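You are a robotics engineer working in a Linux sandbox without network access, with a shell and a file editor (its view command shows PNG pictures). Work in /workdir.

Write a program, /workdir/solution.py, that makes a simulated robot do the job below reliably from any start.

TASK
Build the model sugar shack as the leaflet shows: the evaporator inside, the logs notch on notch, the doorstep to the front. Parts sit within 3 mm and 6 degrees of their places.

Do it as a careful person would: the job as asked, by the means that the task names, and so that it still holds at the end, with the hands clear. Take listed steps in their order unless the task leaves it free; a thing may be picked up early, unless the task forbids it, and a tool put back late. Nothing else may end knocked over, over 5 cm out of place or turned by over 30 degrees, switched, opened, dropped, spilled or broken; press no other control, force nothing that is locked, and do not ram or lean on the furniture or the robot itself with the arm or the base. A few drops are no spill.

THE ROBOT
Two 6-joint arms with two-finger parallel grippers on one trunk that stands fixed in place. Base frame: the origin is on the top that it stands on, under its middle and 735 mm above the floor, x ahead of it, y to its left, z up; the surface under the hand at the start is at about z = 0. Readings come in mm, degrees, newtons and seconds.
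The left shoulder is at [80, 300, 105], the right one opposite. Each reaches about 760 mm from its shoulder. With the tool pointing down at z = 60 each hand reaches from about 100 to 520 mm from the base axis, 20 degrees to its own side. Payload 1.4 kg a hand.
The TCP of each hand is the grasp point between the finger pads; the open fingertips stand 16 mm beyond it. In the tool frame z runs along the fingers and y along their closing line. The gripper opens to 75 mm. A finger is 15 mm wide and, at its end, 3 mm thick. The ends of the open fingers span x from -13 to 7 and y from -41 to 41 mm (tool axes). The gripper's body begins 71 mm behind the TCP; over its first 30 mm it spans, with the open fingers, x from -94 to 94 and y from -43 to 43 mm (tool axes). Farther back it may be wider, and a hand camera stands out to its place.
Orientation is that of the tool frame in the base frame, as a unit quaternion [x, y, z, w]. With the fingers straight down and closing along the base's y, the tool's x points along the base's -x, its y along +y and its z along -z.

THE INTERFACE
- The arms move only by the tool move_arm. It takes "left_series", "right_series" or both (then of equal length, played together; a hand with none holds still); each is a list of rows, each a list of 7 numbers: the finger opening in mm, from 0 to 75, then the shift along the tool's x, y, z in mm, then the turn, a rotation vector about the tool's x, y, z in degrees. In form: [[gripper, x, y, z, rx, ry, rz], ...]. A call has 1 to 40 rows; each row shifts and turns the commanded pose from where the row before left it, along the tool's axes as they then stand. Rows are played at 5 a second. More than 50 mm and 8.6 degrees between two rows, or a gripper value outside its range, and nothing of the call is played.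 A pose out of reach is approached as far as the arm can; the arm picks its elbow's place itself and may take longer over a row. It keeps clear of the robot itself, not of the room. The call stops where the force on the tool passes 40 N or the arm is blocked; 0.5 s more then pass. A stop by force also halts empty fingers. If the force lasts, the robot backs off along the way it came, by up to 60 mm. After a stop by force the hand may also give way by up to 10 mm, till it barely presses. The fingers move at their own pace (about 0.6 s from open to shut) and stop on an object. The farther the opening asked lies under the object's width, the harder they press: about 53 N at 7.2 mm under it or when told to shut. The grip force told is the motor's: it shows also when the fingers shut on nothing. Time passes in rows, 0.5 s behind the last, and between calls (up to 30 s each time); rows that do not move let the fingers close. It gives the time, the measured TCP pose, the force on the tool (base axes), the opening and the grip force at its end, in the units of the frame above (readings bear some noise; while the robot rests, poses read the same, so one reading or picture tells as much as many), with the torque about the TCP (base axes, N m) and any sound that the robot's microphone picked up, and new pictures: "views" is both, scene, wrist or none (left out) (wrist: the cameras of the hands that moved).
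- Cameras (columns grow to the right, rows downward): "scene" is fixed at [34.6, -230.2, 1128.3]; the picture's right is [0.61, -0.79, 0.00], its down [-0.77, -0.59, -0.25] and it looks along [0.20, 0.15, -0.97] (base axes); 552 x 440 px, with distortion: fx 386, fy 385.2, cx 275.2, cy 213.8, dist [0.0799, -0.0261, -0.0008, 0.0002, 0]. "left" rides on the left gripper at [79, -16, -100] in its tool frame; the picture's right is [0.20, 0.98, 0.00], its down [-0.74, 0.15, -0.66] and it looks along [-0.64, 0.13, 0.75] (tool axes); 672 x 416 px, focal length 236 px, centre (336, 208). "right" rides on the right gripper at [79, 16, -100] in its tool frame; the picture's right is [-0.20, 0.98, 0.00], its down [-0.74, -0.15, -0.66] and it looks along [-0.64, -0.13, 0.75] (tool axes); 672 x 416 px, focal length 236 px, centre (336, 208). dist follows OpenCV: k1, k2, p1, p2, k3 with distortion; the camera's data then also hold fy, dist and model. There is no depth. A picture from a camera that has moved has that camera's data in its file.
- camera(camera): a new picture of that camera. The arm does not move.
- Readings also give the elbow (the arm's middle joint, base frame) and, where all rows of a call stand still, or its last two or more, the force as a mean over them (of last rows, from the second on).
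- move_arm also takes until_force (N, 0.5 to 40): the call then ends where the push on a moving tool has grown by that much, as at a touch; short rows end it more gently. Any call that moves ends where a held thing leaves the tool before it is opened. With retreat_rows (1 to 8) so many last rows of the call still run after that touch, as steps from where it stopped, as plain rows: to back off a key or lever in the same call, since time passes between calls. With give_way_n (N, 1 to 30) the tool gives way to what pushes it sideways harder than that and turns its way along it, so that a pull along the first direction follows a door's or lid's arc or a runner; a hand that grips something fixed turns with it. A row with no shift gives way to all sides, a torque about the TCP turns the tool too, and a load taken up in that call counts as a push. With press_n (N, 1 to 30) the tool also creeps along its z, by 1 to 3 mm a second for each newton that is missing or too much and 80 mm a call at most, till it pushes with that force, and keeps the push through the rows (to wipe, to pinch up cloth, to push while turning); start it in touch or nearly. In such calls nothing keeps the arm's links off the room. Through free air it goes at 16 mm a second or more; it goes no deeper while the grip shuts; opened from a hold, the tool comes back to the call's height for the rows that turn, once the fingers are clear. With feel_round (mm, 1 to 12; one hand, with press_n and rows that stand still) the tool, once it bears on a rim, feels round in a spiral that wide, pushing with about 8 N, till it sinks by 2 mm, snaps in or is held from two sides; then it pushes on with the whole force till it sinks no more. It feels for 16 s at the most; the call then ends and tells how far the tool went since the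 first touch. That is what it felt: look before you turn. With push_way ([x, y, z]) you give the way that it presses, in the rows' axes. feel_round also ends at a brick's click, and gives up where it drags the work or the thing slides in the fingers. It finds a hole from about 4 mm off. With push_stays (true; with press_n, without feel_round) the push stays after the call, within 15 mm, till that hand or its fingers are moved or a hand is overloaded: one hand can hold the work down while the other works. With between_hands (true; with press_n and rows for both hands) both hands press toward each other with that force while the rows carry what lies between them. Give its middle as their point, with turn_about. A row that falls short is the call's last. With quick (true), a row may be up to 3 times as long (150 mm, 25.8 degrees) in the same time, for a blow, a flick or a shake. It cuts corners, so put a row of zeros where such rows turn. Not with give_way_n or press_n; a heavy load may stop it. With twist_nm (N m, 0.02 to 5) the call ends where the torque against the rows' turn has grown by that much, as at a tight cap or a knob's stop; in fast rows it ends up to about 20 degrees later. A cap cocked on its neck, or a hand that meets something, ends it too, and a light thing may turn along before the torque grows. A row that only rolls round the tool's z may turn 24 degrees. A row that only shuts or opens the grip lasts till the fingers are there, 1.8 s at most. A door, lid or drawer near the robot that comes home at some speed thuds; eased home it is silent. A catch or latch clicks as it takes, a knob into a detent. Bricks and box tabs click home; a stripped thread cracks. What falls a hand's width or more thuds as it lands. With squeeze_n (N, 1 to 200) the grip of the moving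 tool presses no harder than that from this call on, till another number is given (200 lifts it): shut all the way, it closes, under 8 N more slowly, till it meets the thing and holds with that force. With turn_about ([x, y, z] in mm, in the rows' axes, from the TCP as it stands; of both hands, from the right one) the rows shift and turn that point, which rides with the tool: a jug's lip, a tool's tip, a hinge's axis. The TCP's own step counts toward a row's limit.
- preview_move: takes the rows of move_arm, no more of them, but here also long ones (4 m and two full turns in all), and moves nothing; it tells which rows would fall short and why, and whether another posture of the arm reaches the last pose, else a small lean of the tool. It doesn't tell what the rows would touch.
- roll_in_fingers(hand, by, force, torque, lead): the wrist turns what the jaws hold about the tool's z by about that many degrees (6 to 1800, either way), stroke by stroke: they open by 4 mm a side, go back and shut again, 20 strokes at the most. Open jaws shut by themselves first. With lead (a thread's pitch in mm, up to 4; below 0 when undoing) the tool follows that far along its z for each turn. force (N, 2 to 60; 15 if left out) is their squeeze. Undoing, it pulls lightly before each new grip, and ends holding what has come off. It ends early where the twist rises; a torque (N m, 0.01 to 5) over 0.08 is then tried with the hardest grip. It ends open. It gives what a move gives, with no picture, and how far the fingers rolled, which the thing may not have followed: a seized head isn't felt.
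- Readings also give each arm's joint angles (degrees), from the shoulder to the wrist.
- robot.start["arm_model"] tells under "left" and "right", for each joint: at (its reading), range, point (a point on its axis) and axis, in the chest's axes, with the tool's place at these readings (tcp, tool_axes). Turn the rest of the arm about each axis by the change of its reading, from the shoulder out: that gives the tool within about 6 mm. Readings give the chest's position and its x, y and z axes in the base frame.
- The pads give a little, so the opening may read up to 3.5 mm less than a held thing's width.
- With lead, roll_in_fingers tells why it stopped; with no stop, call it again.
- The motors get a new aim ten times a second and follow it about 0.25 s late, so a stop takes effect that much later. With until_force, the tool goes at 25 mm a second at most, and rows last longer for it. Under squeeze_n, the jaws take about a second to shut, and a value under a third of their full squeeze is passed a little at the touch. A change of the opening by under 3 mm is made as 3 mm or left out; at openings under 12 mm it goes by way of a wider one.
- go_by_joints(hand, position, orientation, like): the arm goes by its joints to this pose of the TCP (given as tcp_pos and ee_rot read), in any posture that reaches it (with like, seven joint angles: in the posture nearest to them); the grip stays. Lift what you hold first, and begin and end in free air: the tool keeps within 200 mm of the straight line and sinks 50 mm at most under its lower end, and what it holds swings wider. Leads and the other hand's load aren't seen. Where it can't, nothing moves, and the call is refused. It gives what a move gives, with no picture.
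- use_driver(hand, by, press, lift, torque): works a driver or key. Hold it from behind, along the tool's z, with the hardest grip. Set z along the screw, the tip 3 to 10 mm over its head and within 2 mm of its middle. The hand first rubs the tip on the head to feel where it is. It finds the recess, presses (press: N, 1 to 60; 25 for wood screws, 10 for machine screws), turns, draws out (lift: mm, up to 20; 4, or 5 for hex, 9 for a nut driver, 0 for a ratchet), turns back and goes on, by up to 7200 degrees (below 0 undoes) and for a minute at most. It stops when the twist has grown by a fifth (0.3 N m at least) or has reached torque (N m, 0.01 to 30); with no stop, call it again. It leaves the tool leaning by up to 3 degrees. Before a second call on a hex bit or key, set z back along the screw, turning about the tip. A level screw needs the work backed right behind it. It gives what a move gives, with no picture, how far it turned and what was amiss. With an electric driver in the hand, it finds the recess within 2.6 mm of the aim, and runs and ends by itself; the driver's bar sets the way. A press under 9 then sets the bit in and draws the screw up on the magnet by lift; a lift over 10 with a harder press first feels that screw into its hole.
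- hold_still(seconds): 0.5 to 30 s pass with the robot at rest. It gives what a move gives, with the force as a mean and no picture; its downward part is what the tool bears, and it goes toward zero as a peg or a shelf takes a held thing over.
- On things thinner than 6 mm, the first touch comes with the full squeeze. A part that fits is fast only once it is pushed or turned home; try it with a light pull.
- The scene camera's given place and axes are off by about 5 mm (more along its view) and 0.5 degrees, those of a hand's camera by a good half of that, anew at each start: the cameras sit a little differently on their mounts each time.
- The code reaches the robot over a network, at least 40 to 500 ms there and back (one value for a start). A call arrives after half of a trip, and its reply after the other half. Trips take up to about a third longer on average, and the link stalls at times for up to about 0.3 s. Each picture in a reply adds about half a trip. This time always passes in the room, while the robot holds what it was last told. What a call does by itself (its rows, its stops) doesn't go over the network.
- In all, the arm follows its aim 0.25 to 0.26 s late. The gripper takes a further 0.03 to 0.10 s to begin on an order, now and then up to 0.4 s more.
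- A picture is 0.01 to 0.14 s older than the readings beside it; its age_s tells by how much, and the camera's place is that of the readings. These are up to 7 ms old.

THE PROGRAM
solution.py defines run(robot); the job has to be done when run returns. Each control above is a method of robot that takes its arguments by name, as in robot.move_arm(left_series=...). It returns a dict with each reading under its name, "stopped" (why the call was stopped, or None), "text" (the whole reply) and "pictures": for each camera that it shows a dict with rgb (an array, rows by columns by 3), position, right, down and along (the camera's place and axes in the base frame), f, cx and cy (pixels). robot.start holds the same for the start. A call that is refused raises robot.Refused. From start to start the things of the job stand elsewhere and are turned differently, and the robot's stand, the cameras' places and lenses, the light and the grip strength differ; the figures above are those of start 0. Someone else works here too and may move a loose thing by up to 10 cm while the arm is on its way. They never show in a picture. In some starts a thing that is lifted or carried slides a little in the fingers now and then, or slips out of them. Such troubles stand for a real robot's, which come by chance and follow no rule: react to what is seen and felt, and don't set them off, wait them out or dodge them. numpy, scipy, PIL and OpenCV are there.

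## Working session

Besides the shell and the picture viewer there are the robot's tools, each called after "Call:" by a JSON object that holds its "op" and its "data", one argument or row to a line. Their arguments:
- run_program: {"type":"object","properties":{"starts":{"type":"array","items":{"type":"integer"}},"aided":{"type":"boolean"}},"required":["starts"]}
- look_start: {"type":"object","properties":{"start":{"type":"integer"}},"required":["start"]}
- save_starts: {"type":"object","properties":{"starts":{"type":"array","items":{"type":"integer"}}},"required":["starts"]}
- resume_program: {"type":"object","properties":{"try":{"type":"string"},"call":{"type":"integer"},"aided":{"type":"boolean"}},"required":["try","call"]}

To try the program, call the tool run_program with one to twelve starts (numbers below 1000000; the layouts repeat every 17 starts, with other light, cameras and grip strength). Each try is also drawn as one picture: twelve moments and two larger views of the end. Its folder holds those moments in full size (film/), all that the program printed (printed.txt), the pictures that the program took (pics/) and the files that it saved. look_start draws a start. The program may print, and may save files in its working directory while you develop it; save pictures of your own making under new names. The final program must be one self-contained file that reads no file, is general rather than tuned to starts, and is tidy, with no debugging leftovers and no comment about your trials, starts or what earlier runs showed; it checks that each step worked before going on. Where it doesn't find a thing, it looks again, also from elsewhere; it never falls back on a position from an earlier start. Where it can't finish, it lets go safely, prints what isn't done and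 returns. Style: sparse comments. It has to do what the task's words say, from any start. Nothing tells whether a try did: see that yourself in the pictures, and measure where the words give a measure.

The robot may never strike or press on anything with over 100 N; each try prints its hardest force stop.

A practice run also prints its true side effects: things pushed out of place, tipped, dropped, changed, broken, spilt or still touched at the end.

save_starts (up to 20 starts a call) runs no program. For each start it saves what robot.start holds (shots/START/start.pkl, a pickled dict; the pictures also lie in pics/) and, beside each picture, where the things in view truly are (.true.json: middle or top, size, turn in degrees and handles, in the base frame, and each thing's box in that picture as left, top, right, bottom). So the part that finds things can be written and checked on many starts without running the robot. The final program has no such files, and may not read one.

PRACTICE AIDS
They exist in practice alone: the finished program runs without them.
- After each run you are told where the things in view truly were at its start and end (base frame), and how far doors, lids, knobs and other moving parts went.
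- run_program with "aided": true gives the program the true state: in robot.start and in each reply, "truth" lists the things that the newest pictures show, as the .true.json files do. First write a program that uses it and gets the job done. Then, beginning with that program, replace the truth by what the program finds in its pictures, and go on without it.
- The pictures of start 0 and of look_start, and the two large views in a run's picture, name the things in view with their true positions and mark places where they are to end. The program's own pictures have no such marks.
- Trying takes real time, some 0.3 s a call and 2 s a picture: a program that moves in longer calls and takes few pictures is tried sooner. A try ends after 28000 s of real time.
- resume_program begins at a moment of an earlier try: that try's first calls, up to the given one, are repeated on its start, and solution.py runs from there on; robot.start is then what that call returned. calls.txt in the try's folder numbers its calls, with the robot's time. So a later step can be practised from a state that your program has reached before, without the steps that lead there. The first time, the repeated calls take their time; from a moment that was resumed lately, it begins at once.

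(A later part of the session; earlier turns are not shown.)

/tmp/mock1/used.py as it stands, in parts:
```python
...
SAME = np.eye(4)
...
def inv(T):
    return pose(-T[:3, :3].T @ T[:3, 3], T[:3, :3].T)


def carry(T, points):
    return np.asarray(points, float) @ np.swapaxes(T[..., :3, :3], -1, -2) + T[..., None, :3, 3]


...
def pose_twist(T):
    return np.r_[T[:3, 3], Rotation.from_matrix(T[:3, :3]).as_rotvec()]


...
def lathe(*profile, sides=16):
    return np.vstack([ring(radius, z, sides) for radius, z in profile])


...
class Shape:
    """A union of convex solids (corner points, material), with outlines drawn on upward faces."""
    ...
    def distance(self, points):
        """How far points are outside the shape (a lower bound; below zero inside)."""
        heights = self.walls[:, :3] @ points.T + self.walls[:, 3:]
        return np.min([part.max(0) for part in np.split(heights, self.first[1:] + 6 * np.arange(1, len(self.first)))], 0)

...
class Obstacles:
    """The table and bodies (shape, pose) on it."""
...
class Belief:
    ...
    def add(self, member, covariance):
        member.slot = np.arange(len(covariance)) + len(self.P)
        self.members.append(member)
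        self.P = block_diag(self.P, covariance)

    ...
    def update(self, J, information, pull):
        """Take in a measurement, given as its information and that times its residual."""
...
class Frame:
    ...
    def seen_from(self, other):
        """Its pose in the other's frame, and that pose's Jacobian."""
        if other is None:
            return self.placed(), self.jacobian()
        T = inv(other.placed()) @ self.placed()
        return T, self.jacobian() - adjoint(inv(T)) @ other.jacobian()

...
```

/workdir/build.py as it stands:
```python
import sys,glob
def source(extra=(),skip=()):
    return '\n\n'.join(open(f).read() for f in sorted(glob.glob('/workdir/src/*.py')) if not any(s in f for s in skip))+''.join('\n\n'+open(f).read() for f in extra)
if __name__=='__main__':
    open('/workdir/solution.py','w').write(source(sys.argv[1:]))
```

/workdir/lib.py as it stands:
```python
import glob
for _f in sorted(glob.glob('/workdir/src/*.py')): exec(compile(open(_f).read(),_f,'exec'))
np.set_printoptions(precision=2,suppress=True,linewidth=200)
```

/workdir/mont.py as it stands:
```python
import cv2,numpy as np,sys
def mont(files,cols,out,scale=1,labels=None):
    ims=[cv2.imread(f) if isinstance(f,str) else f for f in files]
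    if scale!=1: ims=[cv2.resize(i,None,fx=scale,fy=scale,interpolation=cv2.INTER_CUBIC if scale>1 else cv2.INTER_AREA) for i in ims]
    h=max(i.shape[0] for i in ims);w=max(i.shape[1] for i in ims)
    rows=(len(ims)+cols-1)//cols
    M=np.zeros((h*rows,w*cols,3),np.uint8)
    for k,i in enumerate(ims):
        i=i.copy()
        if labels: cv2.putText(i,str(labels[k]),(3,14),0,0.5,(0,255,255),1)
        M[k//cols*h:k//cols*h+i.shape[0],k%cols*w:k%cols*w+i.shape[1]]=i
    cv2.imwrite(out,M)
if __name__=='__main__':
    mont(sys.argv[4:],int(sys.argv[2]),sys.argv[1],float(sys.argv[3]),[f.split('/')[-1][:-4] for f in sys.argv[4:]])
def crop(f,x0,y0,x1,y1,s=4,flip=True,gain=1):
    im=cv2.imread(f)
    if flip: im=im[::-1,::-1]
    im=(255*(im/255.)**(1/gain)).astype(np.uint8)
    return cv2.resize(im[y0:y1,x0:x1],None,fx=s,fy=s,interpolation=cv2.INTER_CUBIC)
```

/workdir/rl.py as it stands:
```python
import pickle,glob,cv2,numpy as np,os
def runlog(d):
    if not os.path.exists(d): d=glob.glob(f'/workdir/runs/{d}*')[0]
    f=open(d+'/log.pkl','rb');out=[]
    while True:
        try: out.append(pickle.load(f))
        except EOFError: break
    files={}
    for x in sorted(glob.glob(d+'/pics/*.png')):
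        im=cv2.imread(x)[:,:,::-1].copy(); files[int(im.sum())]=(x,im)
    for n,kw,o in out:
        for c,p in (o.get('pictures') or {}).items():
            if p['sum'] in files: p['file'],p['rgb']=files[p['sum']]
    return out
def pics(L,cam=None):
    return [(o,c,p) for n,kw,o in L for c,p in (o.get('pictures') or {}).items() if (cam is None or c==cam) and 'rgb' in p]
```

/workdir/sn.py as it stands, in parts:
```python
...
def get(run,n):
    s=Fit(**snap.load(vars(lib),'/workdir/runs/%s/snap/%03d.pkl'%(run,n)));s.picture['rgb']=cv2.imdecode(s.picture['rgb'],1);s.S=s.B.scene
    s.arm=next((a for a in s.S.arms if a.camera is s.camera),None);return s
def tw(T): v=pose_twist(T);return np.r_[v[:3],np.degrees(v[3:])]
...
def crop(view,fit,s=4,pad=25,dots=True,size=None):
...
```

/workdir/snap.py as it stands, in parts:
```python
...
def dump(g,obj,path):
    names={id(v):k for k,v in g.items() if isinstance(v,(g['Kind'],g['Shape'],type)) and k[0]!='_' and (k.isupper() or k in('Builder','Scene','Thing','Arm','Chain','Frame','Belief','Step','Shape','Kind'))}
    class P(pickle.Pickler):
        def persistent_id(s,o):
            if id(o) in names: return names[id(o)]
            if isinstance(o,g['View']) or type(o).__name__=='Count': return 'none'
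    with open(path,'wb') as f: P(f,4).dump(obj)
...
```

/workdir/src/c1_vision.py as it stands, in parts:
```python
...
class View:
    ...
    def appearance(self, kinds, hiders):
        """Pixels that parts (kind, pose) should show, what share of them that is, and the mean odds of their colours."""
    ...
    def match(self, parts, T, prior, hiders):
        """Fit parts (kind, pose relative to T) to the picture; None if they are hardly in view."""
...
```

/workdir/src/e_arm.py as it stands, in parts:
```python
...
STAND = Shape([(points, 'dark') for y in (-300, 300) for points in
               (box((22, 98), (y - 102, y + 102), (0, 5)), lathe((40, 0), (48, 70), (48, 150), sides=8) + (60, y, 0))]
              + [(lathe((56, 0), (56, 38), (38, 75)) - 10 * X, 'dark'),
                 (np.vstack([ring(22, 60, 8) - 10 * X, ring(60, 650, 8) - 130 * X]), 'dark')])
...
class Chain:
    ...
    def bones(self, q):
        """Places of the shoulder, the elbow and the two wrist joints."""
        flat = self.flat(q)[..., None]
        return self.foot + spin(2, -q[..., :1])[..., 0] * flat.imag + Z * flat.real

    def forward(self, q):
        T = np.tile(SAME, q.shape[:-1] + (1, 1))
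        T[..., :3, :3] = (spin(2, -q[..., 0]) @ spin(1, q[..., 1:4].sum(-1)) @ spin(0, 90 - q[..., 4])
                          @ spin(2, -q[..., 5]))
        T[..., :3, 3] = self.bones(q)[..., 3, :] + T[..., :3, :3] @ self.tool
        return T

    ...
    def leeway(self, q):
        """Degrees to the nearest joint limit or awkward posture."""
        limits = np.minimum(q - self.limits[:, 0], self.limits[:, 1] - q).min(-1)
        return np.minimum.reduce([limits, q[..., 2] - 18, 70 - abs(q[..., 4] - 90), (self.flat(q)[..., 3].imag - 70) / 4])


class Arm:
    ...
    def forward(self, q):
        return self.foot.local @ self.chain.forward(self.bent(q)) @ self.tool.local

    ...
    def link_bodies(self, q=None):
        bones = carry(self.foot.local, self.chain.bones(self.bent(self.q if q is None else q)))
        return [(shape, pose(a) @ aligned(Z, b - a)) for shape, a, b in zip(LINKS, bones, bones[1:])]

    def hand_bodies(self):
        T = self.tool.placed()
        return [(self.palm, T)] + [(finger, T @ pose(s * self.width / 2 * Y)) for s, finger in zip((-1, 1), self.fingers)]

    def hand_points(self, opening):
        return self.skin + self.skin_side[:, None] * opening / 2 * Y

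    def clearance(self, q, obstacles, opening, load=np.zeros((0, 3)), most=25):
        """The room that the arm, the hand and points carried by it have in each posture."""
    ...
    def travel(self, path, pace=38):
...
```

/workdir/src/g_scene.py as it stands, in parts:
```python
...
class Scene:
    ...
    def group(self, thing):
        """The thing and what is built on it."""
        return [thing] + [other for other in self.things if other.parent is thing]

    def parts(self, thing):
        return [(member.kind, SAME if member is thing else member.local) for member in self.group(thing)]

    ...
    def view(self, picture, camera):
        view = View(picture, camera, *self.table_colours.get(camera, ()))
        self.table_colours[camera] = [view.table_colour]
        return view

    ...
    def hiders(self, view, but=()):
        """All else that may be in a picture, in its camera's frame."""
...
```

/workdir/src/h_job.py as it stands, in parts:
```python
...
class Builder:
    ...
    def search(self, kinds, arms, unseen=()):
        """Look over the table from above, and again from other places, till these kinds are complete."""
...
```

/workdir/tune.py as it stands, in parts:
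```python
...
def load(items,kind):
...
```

```bash
cd /workdir && cat > t33.py <<'E'
from sn import *
ims=[]
for run,n in [('016_start4',86),('016_start4',87),('016_start4',89),('016_start3',100)]:
    s=get(run,n);v=s.S.view(s.picture,s.camera);t=s.B.base
    f=s.S.match(v,t)
    T=t.seen_from(v.camera)[0];parts=s.S.parts(t)
    print(run,n,v.appearance([(k,T@l) for k,l in parts],s.S.hiders(v,s.S.group(t))),f and (f.match,f.count,f.colour,f.score,tw(inv(T)@f.frame)))
    if f: ims.append(crop(v,f,size=700,pad=40))
mont(ims,2,'view/a.png')
E
python3 t33.py; grep -n "look #" runs/016_start3/trace.txt | sed -n 88,112p | cut -c1-150 | sed 's/shift \[[^]]*\]//'
```

```text
016_start4 86 (np.float64(37826.75837199309), np.float64(0.6570653332507567), np.float64(1.5437157187258852)) (np.float64(0.8197536146001284), np.float64(575.7584177329989), np.float64(1.5938781872771628), np.float64(0.3410311817530736), array([ 0.8 , -1.89,  0.04, -0.4 , -0.29, -0.17]))
016_start4 87 (np.float64(41633.765393952504), np.float64(0.6537018126783709), np.float64(1.606046861828484)) (np.float64(0.7646273124310105), np.float64(614.7688078728359), np.float64(1.610219051115577), np.float64(0.3173116068248845), array([ 0.62, -0.96, -0.04, -0.43, -0.16, -0.08]))
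016_start4 89 (np.float64(41733.070037958234), np.float64(0.6570192650559752), np.float64(1.5452992577867948)) (np.float64(0.7414812576084244), np.float64(615.807050584536), np.float64(1.585421247698273), np.float64(0.30018193719649944), array([-0.04, -0.8 , -0.17, -0.  , -0.29, -0.27]))
016_start3 100 (np.float64(47844.64952387235), np.float64(0.2282790427323526), np.float64(1.3260939059292)) (np.float64(0.7562555678234185), np.float64(406.38401936114485), np.float64(1.4020759863365022), np.float64(0.31499097722055885), array([ 1.95, -1.47, -0.21, -0.04,  0.09, -0.19]))
830:  look #88 right call 635  lea1.00 + [] - [] ? []
849:  look #89 right call 652  lea1.00 + [] - [] ? []
865:  look #90 right call 666  lea0.96 + [] - [] ? []
888:  look #91 right call 685  lea0.90 bas0.86 + [] - [] ? []
905:  look #92 right call 701  lea0.89 bas0.89 gab0.96 + [] - [] ? []
914:  look #93 left call 707  lea1.00 bas0.90 cup0.98 gab0.92 + [] - [] ? []
928:  look #94 left call 719  lea1.00 bas0.93 cup0.96 gab0.95 + [] - [] ? []
934:  look #95 left call 722  lea0.90 bas0.89 roo0.98 cup0.97 gab0.96 + [] - [] ? []
940:  look #96 left call 726  lea0.92 bas0.89 roo0.98 cup0.93 gab0.97 + [] - [] ? []
960:  look #97 left call 745  lea0.99 bas0.88 roo0.93 cup0.97 gab0.97 + [] - [] ? []
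972:  look #98 right call 753  bas0.88 roo0.97 cup0.90 bar0.98 gab0.92 + [] - [] ? []
986:  look #99 right call 765  roo0.96 cup0.88 bar0.85 gab0.94 + [] - [] ? []
991:  look #100 right call 768   + [] - [] ? []
996:  look #101 right call 771   + [] - [] ? []
1015:  look #102 right call 787   + [] - [] ? []
1034:  look #103 right call 803   + [] - [] ? []
1053:  look #104 right call 819   + [] - [] ? []
1077:  look #105 right call 839  bas0.84 + [] - [] ? []
1095:  look #106 right call 856  bas0.87 gab0.96 + [] - [] ? []
1104:  look #107 left call 862  lea1.00 bas0.87 cup0.94 gab0.99 + [] - [] ? []
1118:  look #108 left call 873  lea0.96 bas0.82 cup0.87 gab0.92 + [] - [] ? []
1124:  look #109 left call 876  lea1.00 bas0.86 roo0.87 cup0.97 + [] - [] ? []
1130:  look #110 left call 880  lea1.00 bas0.84 roo0.89 cup0.99 + [] - [] ? []
1151:  look #111 left call 900  lea1.00 bas0.88 roo0.88 cup0.97 + [] - [] ? []
1159:  look #112 left call 904  roo0.89 bar0.97 chi0.82 + [] - [] ? []
```

View /workdir/view/a.png

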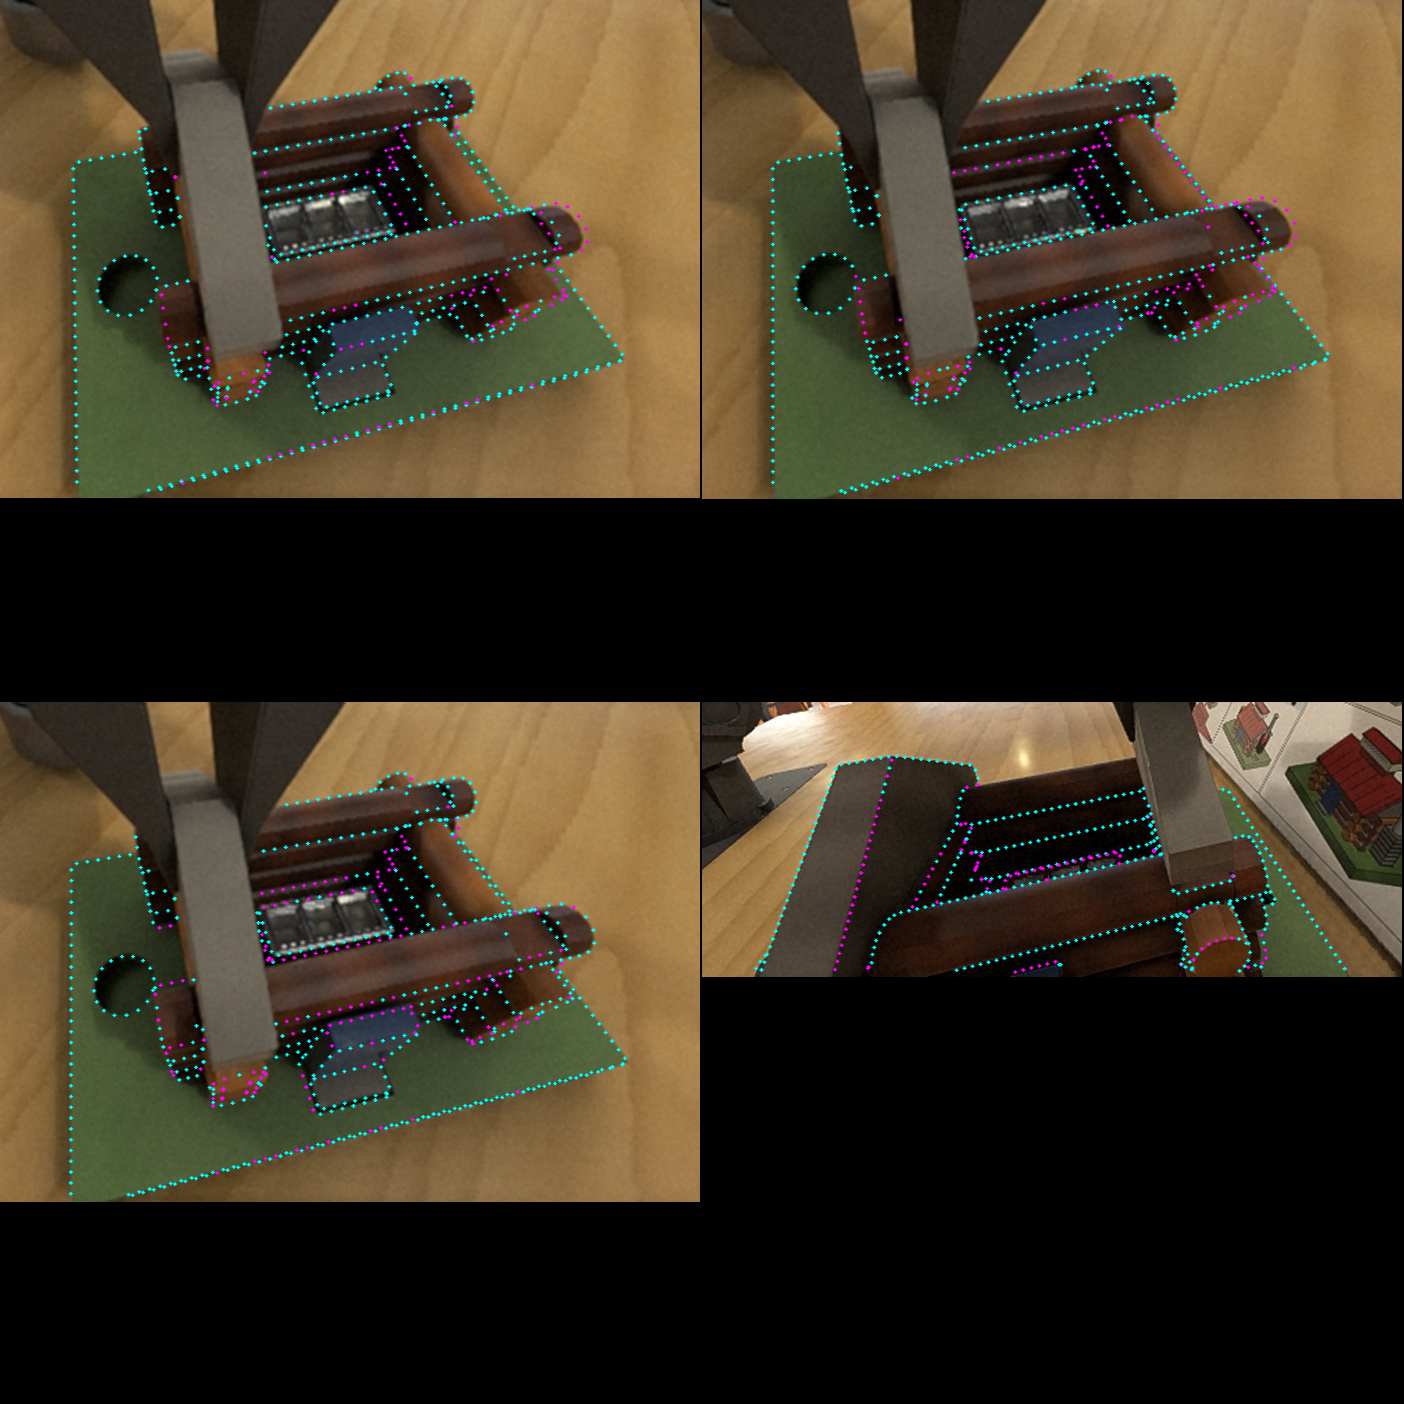

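```bash
cd /workdir && for s in 3 4 5 11; do echo == $s; sort runs/016_start$s/printed.txt | uniq -c | cut -c1-200; done; grep -n -i "refus\|no way" runs/016_start5/calls.txt | head -5; python3 - <<'E'
import re,glob,numpy as np,collections
Z=collections.defaultdict(list)
for d in sorted(glob.glob('runs/016*')):
    for l in open(d+'/trace.txt'):
        if l.startswith('STEP'): k=l.split()[2];table=False
        if ' PLAN' in l: table='spot None' not in l
        if 'LOWER True' in l and not table: Z[k].append(np.array(re.search(r'\[(.*)\]',l)[1].split(),float))
for k,v in Z.items(): v=np.array(v);print(k,len(v),'z',np.percentile(v[:,2],[0,10,50,90,100]).round(1),'xy',np.abs(v[:,:2]).max(1).mean().round(2),np.abs(v[:,:2]).max().round(2))
E
```

```text
== 3
      1 it found no way there; nothing moved
      1 t2176 calls 1742 pics 180
      8 the cupola does not go into its place
      1 the cupola is not where it was
      2 the gable does not go into its place
      1 the left arm stopped: it fell short
== 4
      2 it found no way there; nothing moved
      1 t1814 calls 1603 pics 176
      7 the cupola does not go into its place
      2 the cupola is not where it was
      1 the gable does not go into its place
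      1 the left arm stopped: it fell short
== 5
      9 it found no way there; nothing moved
      1 no door is to be found
      1 no hand can bring the door to its place
      1 t1740 calls 1090 pics 173
      2 the long log does not lie as planned
      1 the right arm stopped: it fell short
      2 the short log does not go into its place
      4 the short log does not lie as planned
      1 there is no room to set the short log down
== 11
      5 it found no way there; nothing moved
      1 no short log is to be found
      1 t1584 calls 1282 pics 204
      6 the long log does not go into its place
      4 the long log does not lie as planned
      4 there is no room to set the long log down
door 8 z [-1.6 -1.6 -1.2 -0.2 -0.1] xy 0.59 0.96
evaporator 9 z [-2.4 -1.1 -0.3  1.   1.1] xy 0.43 0.91
short 43 z [-2.3 -1.4 -0.5  0.6  2. ] xy 0.65 1.8
long 41 z [-1.7 -0.7 -0.4  0.6  1.9] xy 0.6 2.06
gable 13 z [-0.4 -0.1  0.1  1.   1.8] xy 0.52 0.95
roof 5 z [-0.7 -0.4  0.1  0.7  0.9] xy 0.6 1.23
cupola 10 z [-1.  -0.4  0.6  1.2  1.2] xy 0.7 1.07
```

```bash
cd /workdir && awk '/STEP 15/,/END/' runs/016_start5/trace.txt | grep -v "base shift\|held fit" | sed 's/dq \[.*//; s/  */ /g' | cut -c1-150 | head -30; echo; awk '/STEP 9 /,/STEP 10/' runs/016_start11/trace.txt | grep -v "base shift\|held fit" | sed 's/dq \[.*//; s/  */ /g' | cut -c1-150 | head -24; echo; grep -B4 -h "fell short" runs/016*/trace.txt | sed 's/  */ /g' | cut -c1-190
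```

```text
STEP 15 gable t1464 call 1060
 PLAN gable right cost 1.2 at [ 126. -307. 0.] grasp [ 0. -23. 31.] w 18 18.0 tilt 30 spot None cpu 0.3
 nudge z76.5 err [-0.38 0.65 -0.45 0.04 -0.33 -0.12] 
 travel right t1471 1 to [ 123. -356. 76.] q [ 74. -6. 134. 79. 101. -14.] err [-0.38 0.65 -0.45]
 look #170 right call 1063 shift [-0.49 -1.09 -0.59 -0.25 -0.05 -0.11] gab0.92 + [] - [] ? []
STEP 15 gable t1472 call 1064
 PLAN gable right cost 2.2 at [ 126. -307. 0.] grasp [ 0. -23. 31.] w 18 18.0 tilt 30 spot None cpu 0.8
 nudge z76.5 err [-0.53 -0.35 -0.84 0.02 0.07 -0.26] 
 travel right t1475 1 to [ 123. -357. 76.] q [ 74. -6. 134. 79. 101. -14.] err [-0.53 -0.35 -0.84]
 look #171 right call 1067 shift [-0.24 -0.1 -0.26 -0.06 -0.01 -0.05] gab0.98 + [] - [] ? []
 nudge z63.8 err [ 0.27 0.66 -0.37 -0.03 -0.06 0.09] 
STEP 15 gable t1477 call 1069
 PLAN gable right cost 3.2 at [ 126. -307. 0.] grasp [ 0. -23. 31.] w 18 18.0 tilt 30 spot None cpu 20.0
 nudge z76.5 err [ 0.27 -0.82 -0.62 -0.09 0.02 0.03] 
 travel right t1500 1 to [ 124. -358. 76.] q [ 73. -6. 134. 79. 101. -14.] err [ 0.27 -0.82 -0.62]
 look #172 right call 1072 shift [ 0.25 0.21 -0.17 -0.01 -0.02 0.02] gab0.99 + [] - [] ? []
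STEP 15 gable t1501 call 1073
 PLAN gable right cost 3.3 at [ 126. -307. 0.] grasp [ 0. 24. 30.] w 18 22.8 tilt 41 spot None cpu 20.5
STEP 15 gable t1530 call 1075
 PLAN gable right cost 4.3 at [ 126. -307. 0.] grasp [ 0. -19. 24.] w 18 18.0 tilt 40 spot None cpu 32.1
STEP 15 gable t1567 call 1077
 PLAN gable right cost 4.3 at [ 126. -307. 0.] grasp [ 0. 24. 30.] w 18 22.8 tilt 41 spot None cpu 27.1
STEP 15 gable t1603 call 1079
 PLAN gable right cost 4.6 at [ 126. -307. 0.] grasp [ 0. -21. 31.] w 18 26.4 tilt 24 spot None cpu 33.6
 nudge z82.5 err [-0.95 -0.28 -0.46 -0.09 0.33 0.06] 
 travel right t1641 4 to [ 139. -330. 82.] q [ 51. -14. 135. 82. 94. -41.] err [-0.95 -0.28 -0.46]
 grip 41.4 -> 41.7 0.1
 look #173 right call 1083 shift [ 0.82 0.12 0.1 0.02 -0.11 -0.02] gab0.96 + [] - [] ? []
STEP 15 gable t1643 call 1084
 PLAN gable right cost 5.5 at [ 126. -307. 0.] grasp [ 0. -19. 24.] w 18 18.0 tilt 40 spot None cpu 39.7

STEP 9 long log t971 call 673
 PLAN long log left cost 0.5 at [335. 350. 9.] grasp [-22. 0. 12.] w 18 18.0 tilt 0 spot None cpu 0.2
 nudge z43.1 err [-0.25 0.16 -0.26 -0.04 0.09 0.13] 
 travel left t976 3 to [348. 333. 43.] q [ -0. 12. 111. 56. 90. -46.] err [-0.25 0.16 -0.26]
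 grip 38.0 -> 36.4 0.1
 look #147 left call 677 shift [-0.95 -1.21 -0. 0.05 0.05 0.12] bar1.00 gab0.98 lon0.88 lon0.89 + [] - [] ? []
 TROUBLE the long log does not lie as planned call 677
STEP 9 long log t977 call 677
 PLAN long log left cost 0.7 at [157. 312. 9.] grasp [-22. 0. 12.] w 18 18.0 tilt 0 spot None cpu 0.2
STEP 9 long log t981 call 679
 PLAN long log left cost 0.9 at [157. 312. 9.] grasp [32. 0. 12.] w 18 18.0 tilt 0 spot None cpu 0.2
 nudge z111.2 err [-0.35 -0.41 -0.4 0. 0.12 0.12] 
 travel left t989 4 to [150. 342. 111.] q [-49. -35. 132. 82. 91. 59.] err [-0.35 -0.41 -0.4 ]
 look #148 left call 682 shift [-2.08 -1.39 0.13 0.02 0.25 0.1 ] lon0.84 lon0.83 sho0.99 sho0.95 + [] - [] ? []
 nudge z111.2 err [ 0.43 -0.35 -1.01 -0.4 0.2 -0.08] 
 nudge z86.0 err [-0.3 0.51 -0. 0.43 -0.19 -0.16] 
 nudge z89.9 err [ 0.08 -0.76 0.78 -0.08 0.02 -0.03] 
 nudge z95.1 err [-0.09 -0.56 0.11 -0.18 -0. -0.02] 
 nudge z101.9 err [-0.26 -0.39 0.3 -0.25 0.33 0.01] 
 nudge z111.0 err [-0.25 -0.07 0.64 0.4 -0.33 0.11] 
STEP 9 long log t996 call 689
 PLAN long log left cost 1.5 at [158. 312. 9.] grasp [-32. 0. 12.] w 18 18.0 tilt 0 spot None cpu 0.4
STEP 9 long log t1003 call 691
 PLAN long log left cost 1.8 at [158. 312. 9.] grasp [32. 0. 12.] w 18 18.0 tilt 0 spot None cpu 0.7

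 look #83 left call 595 shift [ 0.05 -0.96 1.24 -0.02 -0.09 -0.1 ] lea0.97 roo0.96 + [] - [] ? []
 CHECK True m0.85 n232 share 1.0 [ 0.19 1.26 0.11 2.13 -0.04 -0.02]
STEP 14 gable t806 call 595
 PLAN gable left cost 0.2 at [ 13. -158. -0.] grasp [-0. 1. 32.] w 18 18.0 tilt 20 spot None cpu 0.1
 TROUBLE the left arm stopped: it fell short call 597
--
 look #99 left call 735 shift [ 1.47 1.31 -1.7 0.06 0.08 -0.36] lea0.98 bas0.93 roo0.97 cup1.00 bar0.98 gab0.98 chi0.83 + [] - [] ? []
 base shift rel tool [ 0.74 -0.67 2.17 -0.06 -0.07 0.3 ]
STEP 15 gable t895 call 736
 PLAN gable left cost 0.8 at [160. 228. 0.] grasp [-0. 0. 32.] w 18 18.0 tilt 10 spot None cpu 0.0
 TROUBLE the left arm stopped: it fell short call 738
--
STEP 15 gable t1643 call 1084
 PLAN gable right cost 5.5 at [ 126. -307. 0.] grasp [ 0. -19. 24.] w 18 18.0 tilt 40 spot None cpu 39.7
STEP 15 gable t1676 call 1086
 PLAN gable right cost 5.3 at [ 126. -307. 0.] grasp [ 0. 24. 30.] w 18 22.8 tilt 41 spot None cpu 32.0
 TROUBLE the right arm stopped: it fell short call 1088
```

```bash
cd /workdir && cat > t34.py <<'E'
from sn import *
import rl,glob,re
for d in sorted(glob.glob('runs/016*')):
    L=rl.runlog(d) if 0 else None
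    import pickle
    f=open(d+'/log.pkl','rb');L=[]
    while True:
        try: L.append(pickle.load(f))
        except EOFError: break
    seen=set()
    for i,(n,kw,o) in enumerate(L):
        t=o.get('text','')
        extra=[l for l in t.split('\n') if not re.match(r'(time_s|left_|right_|chest)',l) and l.strip()]
        for l in extra:
            key=re.sub(r'[-\d.]+','',l)
            if key not in seen: seen.add(key);print(d[5:],i,n,l[:260])
E
python3 t34.py | cut -c1-300 | awk '{k=$0; gsub(/[-0-9.]+/,"",k); if(c[k]++<3) print}' | head -40; sed -n 1064,1075p runs/016_start5/calls.txt | cut -c1-200
```

```text
016_start0 1 move_arm left joints allow a turn about the tool's z of: [120.0, -120.0]
016_start0 3 move_arm right joints allow a turn about the tool's z of: [120.0, -120.0]
016_start1 1 move_arm left joints allow a turn about the tool's z of: [120.0, -120.0]
016_start1 3 move_arm right joints allow a turn about the tool's z of: [120.0, -120.0]
016_start11 1 move_arm left joints allow a turn about the tool's z of: [120.0, -120.0]
016_start11 3 move_arm right joints allow a turn about the tool's z of: [120.0, -120.0]
016_start11 624 move_arm left hand out of reach, approached as far as the arm can: row 22 (row 22: the arm would meet the robot's body; short by 3.0 mm and 0.0 degrees)
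016_start3 596 move_arm left hand out of reach, approached as far as the arm can: row 18 (row 18: the arm would meet the other arm; short by 24.0 mm and 7.0 degrees)
016_start4 736 move_arm left hand out of reach, approached as far as the arm can: row 1 (row 1: the arm would meet the robot's body; short by 13.0 mm and 4.0 degrees)
016_start5 1078 move_arm right hand out of reach, approached as far as the arm can: row 6 (row 6: the arm would meet the robot's body; short by 9.0 mm and 0.0 degrees)
016_start5 1079 move_arm right hand out of reach, approached as far as the arm can: row 2 (row 2: joint 4 at its end (1 is at the shoulder); short by 11.0 mm and 1.0 degrees)
1064 1474.3 s move_arm
1065 1475.3 s go_by_joints
1066 1476.1 s move_arm
1067 1477.2 s go_by_joints
1068 1498.6 s move_arm
1069 1499.7 s go_by_joints
1070 1500.6 s move_arm
1071 1529.8 s move_arm
1072 1567.0 s move_arm
1073 1602.9 s move_arm
1074 1640.3 s move_arm
1075 1641.2 s go_by_joints
```

```bash
cd /workdir && cat > x_prev.py <<'E'
def run(robot):
    import pickle,re
    B=Builder(robot);rng=np.random.default_rng(0);out=[]
    for arm in B.arms: arm.travel([arm.q-(0,25,0,0,0,0)])
    for arm in B.arms:
        other=B.other(arm)
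        other.travel([other.parking]);arm.travel([np.array([0,-10,80,70,90,0.])])
        ob=Obstacles([(STAND,SAME)]+other.link_bodies()+other.hand_bodies())
        Q=rng.uniform((-115,-50,30,10,45,-115),(115,80,137,85,135,115),(60000,6));T=arm.forward(Q)
        ok=(arm.chain.leeway(Q)>1)&(T[:,2,2]<-.6)&(T[:,2,3]>20)&(T[:,2,3]<200)
        Q=Q[ok];n=0
        for q in Q:
            def room(q):
                hand=carry(arm.forward(q),arm.hand_points(75))
                return min(arm.clearance(q[None],ob,75,most=60)[0] if hand[:,2].min()>62 else 99,ob.clearance(hand[None],0,60,table=False)[0])
            if room(q)>12: continue
            for k in range(30):
                a=q+rng.normal(0,1,6)*(12,12,12,10,10,15)-(0,8,8,0,0,0)
                if arm.chain.leeway(a)>2 and room(a)>45: break
            else: continue
            P=np.vstack([np.linspace(arm.aim,a,11)[1:],np.linspace(a,q,31)[1:]])
            F=arm.chain.forward(np.vstack([arm.aim,P]));rows=[[75.,*map(float,s[:3]),*map(float,np.degrees(s[3:]))] for s in (pose_twist(inv(A)@C) for A,C in zip(F,F[1:]))]
            try: r=robot.preview_move(**{arm.side+'_series':rows});t=r['text']
            except robot.Refused as e: t='REF '+str(e)
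            out.append((arm.side,P,other.q,t));n+=1
            if n<3: print(t[:400])
            if n>=250: break
    pickle.dump(out,open('prev.pkl','wb'))
E
python3 build.py x_prev.py
```

```text
(no output)
```

Call:
{"op": "run_program", "data": {
  "starts": [0]
}}

```text
start 0: the program ran to its end; ended at 99 s after 512 calls; force stops 0; side effects: none; picture: runs/017_start0/film.png
truly, at the start (base frame, mm): model base middle [340.0, 75.0, 15.0], turned -1.0 degrees; short log middle [295.0, 372.0, 9.0], turned -8.0 degrees; short log middle [504.0, 378.0, 9.0], turned 0.0 degrees; long log middle [177.0, 240.0, 9.0], turned -96.0 degrees; long log middle [304.0, 263.0, 9.0], turned 99.0 degrees; short log middle [327.0, 424.0, 9.0], turned 5.0 degrees; short log middle [468.0, 413.0, 9.0], turned 1.0 degrees; long log middle [353.0, 251.0, 9.0], turned -91.0 degrees; long log middle [419.0, 262.0, 9.0], turned -85.0 degrees; short log middle [268.0, 489.0, 9.0], turned 1.0 degrees; short log middle [511.0, 493.0, 9.0], turned 8.0 degrees; long log middle [461.0, 248.0, 9.0], turned -90.0 degrees; long log middle [503.0, 225.0, 9.0], turned -90.0 degrees; gable middle [489.0, -298.0, 24.0], turned -165.0 degrees; gable middle [484.0, -405.0, 24.0], turned 77.0 degrees; red roof middle [410.0, -110.0, 33.0], turned -5.0 degrees
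truly, at the end (base frame, mm): model base middle [340.0, 75.0, 15.0], turned -1.0 degrees; short log middle [295.0, 372.0, 9.0], turned -8.0 degrees; short log middle [504.0, 378.0, 9.0], turned 0.0 degrees; long log middle [177.0, 240.0, 9.0], turned -96.0 degrees; long log middle [304.0, 263.0, 9.0], turned 99.0 degrees; short log middle [327.0, 424.0, 9.0], turned 5.0 degrees; short log middle [468.0, 413.0, 9.0], turned 1.0 degrees; long log middle [353.0, 251.0, 9.0], turned -91.0 degrees; long log middle [419.0, 262.0, 9.0], turned -85.0 degrees; short log middle [268.0, 489.0, 9.0], turned 1.0 degrees; short log middle [511.0, 493.0, 9.0], turned 8.0 degrees; long log middle [461.0, 248.0, 9.0], turned -90.0 degrees; long log middle [503.0, 225.0, 9.0], turned -90.0 degrees; gable middle [489.0, -298.0, 24.0], turned -165.0 degrees; gable middle [484.0, -405.0, 24.0], turned 77.0 degrees; red roof middle [410.0, -110.0, 33.0], turned -5.0 degrees
every row is in reach
left hand would fall short: row 7, 8, 9, 10, 11, 12, 13, 14, 15, 16, 17, 18, 19, 20, 21, 22, 23, 24, 25, 26, 27, 28, 29, 30, 31, 32, 33, 34, 35, 36, 37, 38, 39, 40 (row 7: the arm would meet the robot's body; short by 28.0 mm and 4.0 degrees; no clear posture reaches the last pose from here)
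right hand would fall short: row 38, 39, 40 (row 38: the arm would meet the robot's body; short by 4.0 mm and 1.0 degrees; no clear posture reaches the last pose from here; it does with the tool turned by [3.0, 14.0, 3.0] degrees about the base axes)
every row is in reach
```

```bash
cd /workdir && cat > t35.py <<'E'
from sn import *
import rl,re,pickle,collections
st=rl.runlog('runs/017_start0')[0][2];S=Scene(Fit(start=st));D=pickle.load(open('runs/017_start0/prev.pkl','rb'))
C=collections.Counter();R=[]
own={}
for side,P,oq,t in D:
    arm=S.arms[side=='right'];other=S.arms[side!='right'];other.q=oq
    m=re.search(r'\(row (\d+): ([^;]*);',t)
    why=m[2] if m else t[:25];k=int(m[1])-1 if m else 39
    C[re.sub(r'\d','',why),k>=10]+=1
    if m and ('meet' not in why or k<11): continue
    q=P[k];T=arm.chain.forward(q);H=carry(T,arm.hand_points(75))
    col=Shape([(lathe((40,0),(48,70),(48,150),sides=16)+(60,300*arm.sign,0),'dark')]);mast=Shape([(p,'dark') for p,_ in STAND.solids[4:]])
    b=arm.chain.bones(q);up=np.linspace(b[0],b[1],30)
    dcol=col.distance(H);dm=mast.distance(H);dup=np.linalg.norm(H[:,None]-up,axis=2).min(1)
    links=np.vstack([np.linspace(b[1],b[2],12),np.linspace(b[2],b[3],5)])
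    oo=Obstacles(other.link_bodies()+other.hand_bodies()+[(Shape([(lathe((40,0),(48,70),(48,150),sides=16)+(60,-300*arm.sign,0),'dark')]),SAME)])
    R.append((why[-10:] if m else 'free',dcol.min(),dm.min(),dup.min(),oo.clearance(H[None],0,99,False)[0],mast.distance(links).min(),oo.clearance(links[None],0,150,False)[0],arm.hand_points(75)[dcol.argmin()],H[dcol.argmin()]-(60,300*arm.sign,0),q,side))
print(C);pickle.dump(R,open('R.pkl','wb'))
for why in sorted({r[0] for r in R}):
    A=np.array([r[1:7] for r in R if r[0]==why]);print(why,len(A));near=A[:,[0,1,3]].argmin(1)
    for j,name in enumerate(('column','mast','other')):
        if (near==j).any(): print('  ',name,(near==j).sum(),np.percentile(A[near==j][:,(0,1,3)[j]],[0,10,50,90,97,100]).round())
for r in sorted([r for r in R if r[0]!='free'],key=lambda r:-min(r[1],r[2],r[4]))[:22]: print(r[0],r[-1][0],np.round(r[1:7]),r[7].round(),r[8].round(),r[9].round())
E
python3 t35.py
```

```text
Traceback (most recent call last):
  File "/workdir/t35.py", line 3, in <module>
    st=rl.runlog('runs/017_start0')[0][2];S=Scene(Fit(start=st));D=pickle.load(open('runs/017_start0/prev.pkl','rb'))
       ~~~~~~~~~^^^^^^^^^^^^^^^^^^^
  File "/workdir/rl.py", line 4, in runlog
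    f=open(d+'/log.pkl','rb');out=[]
FileNotFoundError: [Errno 2] No such file or directory: 'runs/017_start0/log.pkl'
```

```bash
cd /workdir && sed -i "s#rl.runlog('runs/017_start0')\[0\]\[2\]#pickle.load(open('shots/0/start.pkl','rb'))#" t35.py && python3 t35.py
```

```text
Counter({("the arm would meet the robot's body", True): 201, ('every row is in reach', True): 125, ("the arm would meet the robot's body", False): 63, ('the arm would meet the other arm', True): 60, ('the arm would meet the other arm', False): 51})
 other arm 60
   mast 1 [16. 16. 16. 16. 16. 16.]
   other 59 [-30.  -8.   8.  46.  52.  55.]
bot's body 201
   column 28 [-2.  3. 14. 42. 44. 46.]
   mast 159 [-33. -20.  -4.  12.  27.  69.]
   other 14 [-6. -1.  4. 29. 36. 40.]
free 125
   column 28 [-6.  2. 13. 53. 57. 64.]
   mast 86 [-22. -12.   6.  14.  21.  49.]
   other 11 [-15.  -2.   5.  11.  11.  11.]
bot's body r [358.  69. 253.  99.  -9. 126.] [ 101.   32. -125.] [-73. 405. 107.] [-107.   38.   66.   54.  133.   60.]
 other arm l [290. 101. 265.  55. 128. 150.] [ 101.    0. -125.] [  40. -337.  375.] [87. 12. 48. 42. 93. -7.]
 other arm r [325.  92. 263.  52. 121. 150.] [  92.   32. -125.] [ 69. 372. 398.] [-88.  17.  40.  43. 102.  42.]
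 other arm r [327.  76. 280.  51. 149. 150.] [ -31.  -30. -143.] [ 71. 367. 477.] [-80.  13.  53.  28.  97. -57.]
 other arm r [323. 150. 278.  50. 147. 150.] [ -31.   30. -177.] [ 62. 363. 473.] [-80.  20.  46.  28. 101.  55.]
 other arm l [303. 136. 272.  48. 152. 150.] [ -14.   13. -185.] [  71. -347.  453.] [78. 18. 52. 34. 98. 22.]
 other arm l [285.  84. 262.  47. 108. 150.] [ 101.  -32. -125.] [ 140. -302.  373.] [ 89.  13.  70.  43. 122. -74.]
bot's body r [ 57.  47.  92.  99. 137. 150.] [ 7. 40. 16.] [ 24. 100.  48.] [-74.   3. 126.  78. 105.  82.]
bot's body r [ 46. 319.  82.  99. 326. 150.] [-18.  43.   1.] [ 52. -78.  59.] [ 34.   9. 130.  78.  84.  79.]
 other arm r [318.  77. 277.  46. 122. 150.] [ -31.   30. -126.] [  2. 360. 468.] [-88.   6.  62.  30. 106.  64.]
bot's body r [ 43. 349.  63.  99. 324. 150.] [101.   0. -90.] [ 36. -83. 169.] [ 90.   9. 126.  73.  95. -12.]
 other arm r [311. 129. 255.  43. 130. 125.] [ -31.   30. -185.] [ 53. 358. 418.] [-83.  21.  54.  51.  67.  96.]
bot's body l [ 42.  80.  78.  99. 116. 150.] [  7. -40.  16.] [ 38. -80.  64.] [ 80.   4. 126.  78.  95. -46.]
bot's body l [ 42.  94.  67.  99. 230. 150.] [101.   0. -90.] [ 11. -89. 187.] [ 50.   7. 128.  74.  70.  10.]
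bot's body l [307.  59. 288.  40. 143. 150.] [ 101.    0. -125.] [  15. -354.   84.] [75. 30. 96. 17. 79. 28.]
bot's body r [ 40. 322.  73.  99. 294. 150.] [101.   0. -90.] [ 69. -54. 151.] [ 81.   3. 131.  77.  71. -38.]
 other arm r [316. 120. 291.  40. 125. 126.] [ -25.   25. -185.] [ 55. 363. 464.] [-84.  16.  58.  14.  81. 102.]
bot's body r [ 70.  38.  99.  99.  59. 150.] [-92.  62. -62.] [  6. 117. 148.] [-99.  -2. 125.  78.  66. 113.]
bot's body r [ 92.  38. 130.  99.  59. 150.] [-92.  62. -62.] [-108.   88.  185.] [-114.  -10.  121.   77.  116.  114.]
 other arm r [286. 110. 284.  36. 137. 150.] [ -57.  -30. -185.] [ 59. 333. 432.] [-82.   9.  70.  21.  81. -89.]
 other arm l [294. 131. 265.  36. 146. 150.] [ -31.  -30. -177.] [  67. -341.  441.] [ 80.  15.  56.  42.  67. -68.]
 other arm l [275.  46. 240.  36.  77. 150.] [ 101.  -32. -125.] [ -35. -323.  343.] [96. 14. 49. 50. 99. -9.]
```

```bash
cd /workdir && cat > x_prev.py <<'E'
def run(robot):
    import pickle,re
    B=Builder(robot);rng=np.random.default_rng(int(abs(robot.start['left_force'][0])*1000+abs(robot.start['right_force'][1])*100));out=[]
    for arm in B.arms: arm.travel([arm.q-(0,25,0,0,0,0)])
    for arm in B.arms:
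        other=B.other(arm)
        other.travel([other.parking])
        ob=Obstacles([(STAND,SAME)]+other.link_bodies()+other.hand_bodies())
        def room(q):
            hand=carry(arm.forward(q),arm.hand_points(75)[::2])
            return ob.clearance(hand,0,70,table=False)
        for lo,hi,mid in ((-115,-35,-60),(-35,35,0),(35,115,60)):
            arm.travel([np.array([mid,-10,95,65,90,0.])])
            Q=rng.uniform((lo,-50,30,10,55,-115),(hi,90,138,85,125,115),(150000,6));T=arm.forward(Q)
            ok=(arm.chain.leeway(Q)>1)&(T[:,2,2]<-.55)&(T[:,2,3]>10)&(T[:,2,3]<130)
            Q=Q[ok];n=0
            for q in Q:
                if room(q[None])[0]>15 or np.hypot(*(arm.forward(q)[:2,3]-(60,300*arm.sign)))>150 and rng.random()<.5: continue
                A=q+rng.normal(0,1,(40,6))*(12,12,12,10,10,15)-(0,8,8,0,0,0)
                A=A[(arm.chain.leeway(A)>2)&(room(A)>62)]
                A=[a for a in A[:5] if room(np.linspace(arm.aim,a,9)).min()>60]
                if not A: continue
                a=A[0]
                P=np.vstack([np.linspace(arm.aim,a,9)[1:],np.linspace(a,q,33)[1:]])
                F=arm.chain.forward(np.vstack([arm.aim,P]));rows=[[75.,*map(float,s[:3]),*map(float,np.degrees(s[3:]))] for s in (pose_twist(inv(A)@C) for A,C in zip(F,F[1:]))]
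                try: r=robot.preview_move(**{arm.side+'_series':rows});t=r['text']
                except robot.Refused as e: t='REF '+str(e)
                out.append((arm.side,P,other.q,t));n+=1
                if n>=110: break
    pickle.dump((out,robot.start['arm_model'],robot.start['chest position']),open('prev.pkl','wb'))
E
python3 build.py x_prev.py
```

```text
(no output)
```

Call:
{"op": "run_program", "data": {
  "starts": [0,5]
}}

```text
start 0: the program ran to its end; ended at 131 s after 680 calls; force stops 0; side effects: none; picture: runs/018_start0/film.png
truly, at the start (base frame, mm): model base middle [340.0, 75.0, 15.0], turned -1.0 degrees; short log middle [295.0, 372.0, 9.0], turned -8.0 degrees; short log middle [504.0, 378.0, 9.0], turned 0.0 degrees; long log middle [177.0, 240.0, 9.0], turned -96.0 degrees; long log middle [304.0, 263.0, 9.0], turned 99.0 degrees; short log middle [327.0, 424.0, 9.0], turned 5.0 degrees; short log middle [468.0, 413.0, 9.0], turned 1.0 degrees; long log middle [353.0, 251.0, 9.0], turned -91.0 degrees; long log middle [419.0, 262.0, 9.0], turned -85.0 degrees; short log middle [268.0, 489.0, 9.0], turned 1.0 degrees; short log middle [511.0, 493.0, 9.0], turned 8.0 degrees; long log middle [461.0, 248.0, 9.0], turned -90.0 degrees; long log middle [503.0, 225.0, 9.0], turned -90.0 degrees; gable middle [489.0, -298.0, 24.0], turned -165.0 degrees; gable middle [484.0, -405.0, 24.0], turned 77.0 degrees; red roof middle [410.0, -110.0, 33.0], turned -5.0 degrees
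truly, at the end (base frame, mm): model base middle [340.0, 75.0, 15.0], turned -1.0 degrees; short log middle [295.0, 372.0, 9.0], turned -8.0 degrees; short log middle [504.0, 378.0, 9.0], turned 0.0 degrees; long log middle [177.0, 240.0, 9.0], turned -96.0 degrees; long log middle [304.0, 263.0, 9.0], turned 99.0 degrees; short log middle [327.0, 424.0, 9.0], turned 5.0 degrees; short log middle [468.0, 413.0, 9.0], turned 1.0 degrees; long log middle [353.0, 251.0, 9.0], turned -91.0 degrees; long log middle [419.0, 262.0, 9.0], turned -85.0 degrees; short log middle [268.0, 489.0, 9.0], turned 1.0 degrees; short log middle [511.0, 493.0, 9.0], turned 8.0 degrees; long log middle [461.0, 248.0, 9.0], turned -90.0 degrees; long log middle [503.0, 225.0, 9.0], turned -90.0 degrees; gable middle [489.0, -298.0, 24.0], turned -165.0 degrees; gable middle [484.0, -405.0, 24.0], turned 77.0 degrees; red roof middle [410.0, -110.0, 33.0], turned -5.0 degrees

start 5: the program ran to its end; ended at 174 s after 680 calls; force stops 0; side effects: none; picture: runs/018_start5/film.png
truly, at the start (base frame, mm): model base middle [165.0, -37.0, 15.0], turned -88.0 degrees; short log middle [261.0, 343.0, 9.0], turned 4.0 degrees; short log middle [468.0, 361.0, 9.0], turned -6.0 degrees; long log middle [212.0, 228.0, 9.0], turned -82.0 degrees; long log middle [277.0, 174.0, 9.0], turned -78.0 degrees; short log middle [313.0, 384.0, 9.0], turned 3.0 degrees; short log middle [455.0, 414.0, 9.0], turned -10.0 degrees; long log middle [357.0, 249.0, 9.0], turned -80.0 degrees; long log middle [412.0, 248.0, 9.0], turned -90.0 degrees; short log middle [275.0, 445.0, 9.0], turned -23.0 degrees; short log middle [461.0, 466.0, 9.0], turned 1.0 degrees;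 long log middle [469.0, 244.0, 9.0], turned -88.0 degrees; long log middle [516.0, 237.0, 9.0], turned -91.0 degrees; gable middle [654.0, -373.0, 24.0], turned -122.0 degrees; gable middle [132.0, -308.0, 24.0], turned 177.0 degrees; red roof middle [395.0, 40.0, 33.0], turned -79.0 degrees
truly, at the end (base frame, mm): model base middle [165.0, -37.0, 15.0], turned -88.0 degrees; short log middle [261.0, 343.0, 9.0], turned 4.0 degrees; short log middle [468.0, 361.0, 9.0], turned -6.0 degrees; long log middle [212.0, 228.0, 9.0], turned -82.0 degrees; short log middle [313.0, 384.0, 9.0], turned 3.0 degrees; short log middle [455.0, 414.0, 9.0], turned -10.0 degrees; long log middle [357.0, 249.0, 9.0], turned -80.0 degrees; long log middle [412.0, 248.0, 9.0], turned -90.0 degrees; short log middle [275.0, 445.0, 9.0], turned -23.0 degrees; short log middle [461.0, 466.0, 9.0], turned 1.0 degrees; long log middle [469.0, 244.0, 9.0], turned -88.0 degrees; long log middle [516.0, 237.0, 9.0], turned -91.0 degrees; gable middle [654.0, -373.0, 24.0], turned -122.0 degrees; gable middle [132.0, -308.0, 24.0], turned 177.0 degrees; red roof middle [395.0, 40.0, 33.0], turned -79.0 degrees; white cupola middle [498.0, -322.0, 15.0], turned 125.0 degrees
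```

```bash
cd /workdir && cat > t35.py <<'E'
from sn import *
import re,pickle,collections
FREE=[];HIT=[];C=collections.Counter();pre=[]
for s in (0,5):
    st=pickle.load(open(f'shots/{s}/start.pkl','rb'));S=Scene(Fit(start=st));D=pickle.load(open(f'runs/018_start{s}/prev.pkl','rb'))[0]
    for side,P,oq,t in D:
        arm=S.arms[side=='right'];m=re.search(r'\(row (\d+): ([^;]*);',t);k=int(m[1])-1 if m else 40
        C[s,re.sub(r'\d','',m[2] if m else t[:20]),k>=9]+=1
        T=arm.chain.forward(P);M=np.diag([1,arm.sign,1,1.]);T=M@T@M;Q=P*(arm.sign,1,1,1,arm.sign,arm.sign)+(0,0,0,0,90-90*arm.sign,0)
        FREE+=list(zip(T[6:k],Q[6:k]))
        if m and 'body' in m[2] and k>=9: HIT.append((T[k],Q[k],s,side))
    print(arm.chain.foot,arm.chain.shoulder)
print(C);pickle.dump((FREE,HIT),open('R.pkl','wb'))
F=np.array([f[0] for f in FREE]);H=np.array([h[0] for h in HIT]);print(len(F),len(H))
G=np.array([(x,y,z) for x in range(-90,101,15) for y in (-40,-20,0,20,40) for z in range(-190,20,15)],float)
def seg(P,a,b):
    a,b=np.array(a,float),np.array(b,float);d=b-a;t=np.clip((P-a)@d/(d@d),0,1);return np.linalg.norm(P-a-t[...,None]*d,axis=-1)
obs={'col%d'%h:((60,300,0),(60,300,h)) for h in (30,60,100,140)}
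obs.update({'mast%d_%d'%(x,h):((x,0,0),(x-dx,0,h)) for x,h,dx in ((-10,600,110),(0,105,0),(-10,40,0),(0,600,0),(-30,600,0),(-60,600,0))})
obs['cross']=((0,-300,105),(0,300,105));obs['cross2']=((60,-300,0),(60,300,0))
cand=[]
for name,(a,b) in obs.items():
    r=np.array([seg(carry(F,g[None]),a,b).min() for g in G]);dh=seg(carry(H,G),a,b)
    cand+=[(name,g,rr,dh[:,i]<rr+3) for i,(g,rr) in enumerate(zip(G,r))]
left=np.ones(len(H),bool)
for it in range(14):
    c=max(cand,key=lambda c:(c[3]&left).sum());print(c[0],c[1],'r %.0f'%c[2],(c[3]&left).sum(),'of',left.sum());left&=~c[3]
E
python3 t35.py
```

```text
[  60.1 -300.     0. ] (105.1+20.000967694990464j)
[  59.9 -299.9    0. ] (104.9+20.000983768383108j)
Counter({(0, "the arm would meet the robot's body", True): 386, (5, "the arm would meet the robot's body", True): 370, (0, 'every row is in reac', True): 243, (5, 'every row is in reac', True): 228, (5, 'the arm would meet the other arm', True): 62, (0, 'the arm would meet the other arm', True): 31})
38805 756
col100 [-15. -40. -55.] r 88 22 of 756
col140 [-15. -20. -25.] r 85 14 of 734
col100 [ -60.    0. -115.] r 154 13 of 720
mast0_105 [-60. -40. -85.] r 56 13 of 707
col100 [  90.  -20. -100.] r 71 11 of 694
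col100 [ 90. -20. -40.] r 28 10 of 683
mast-10_600 [-30. -20. -55.] r 65 10 of 673
mast-10_600 [-45.  40. -85.] r 79 9 of 663
col100 [  0. -40.   5.] r 53 8 of 654
mast-10_600 [  75.    0. -100.] r 32 8 of 646
mast-10_40 [-30. -40. -40.] r 80 8 of 638
col60 [-15.  40.   5.] r 49 7 of 630
col60 [ 75.   0. -10.] r 31 7 of 623
mast-10_600 [ -30.   20. -175.] r 70 7 of 616
```

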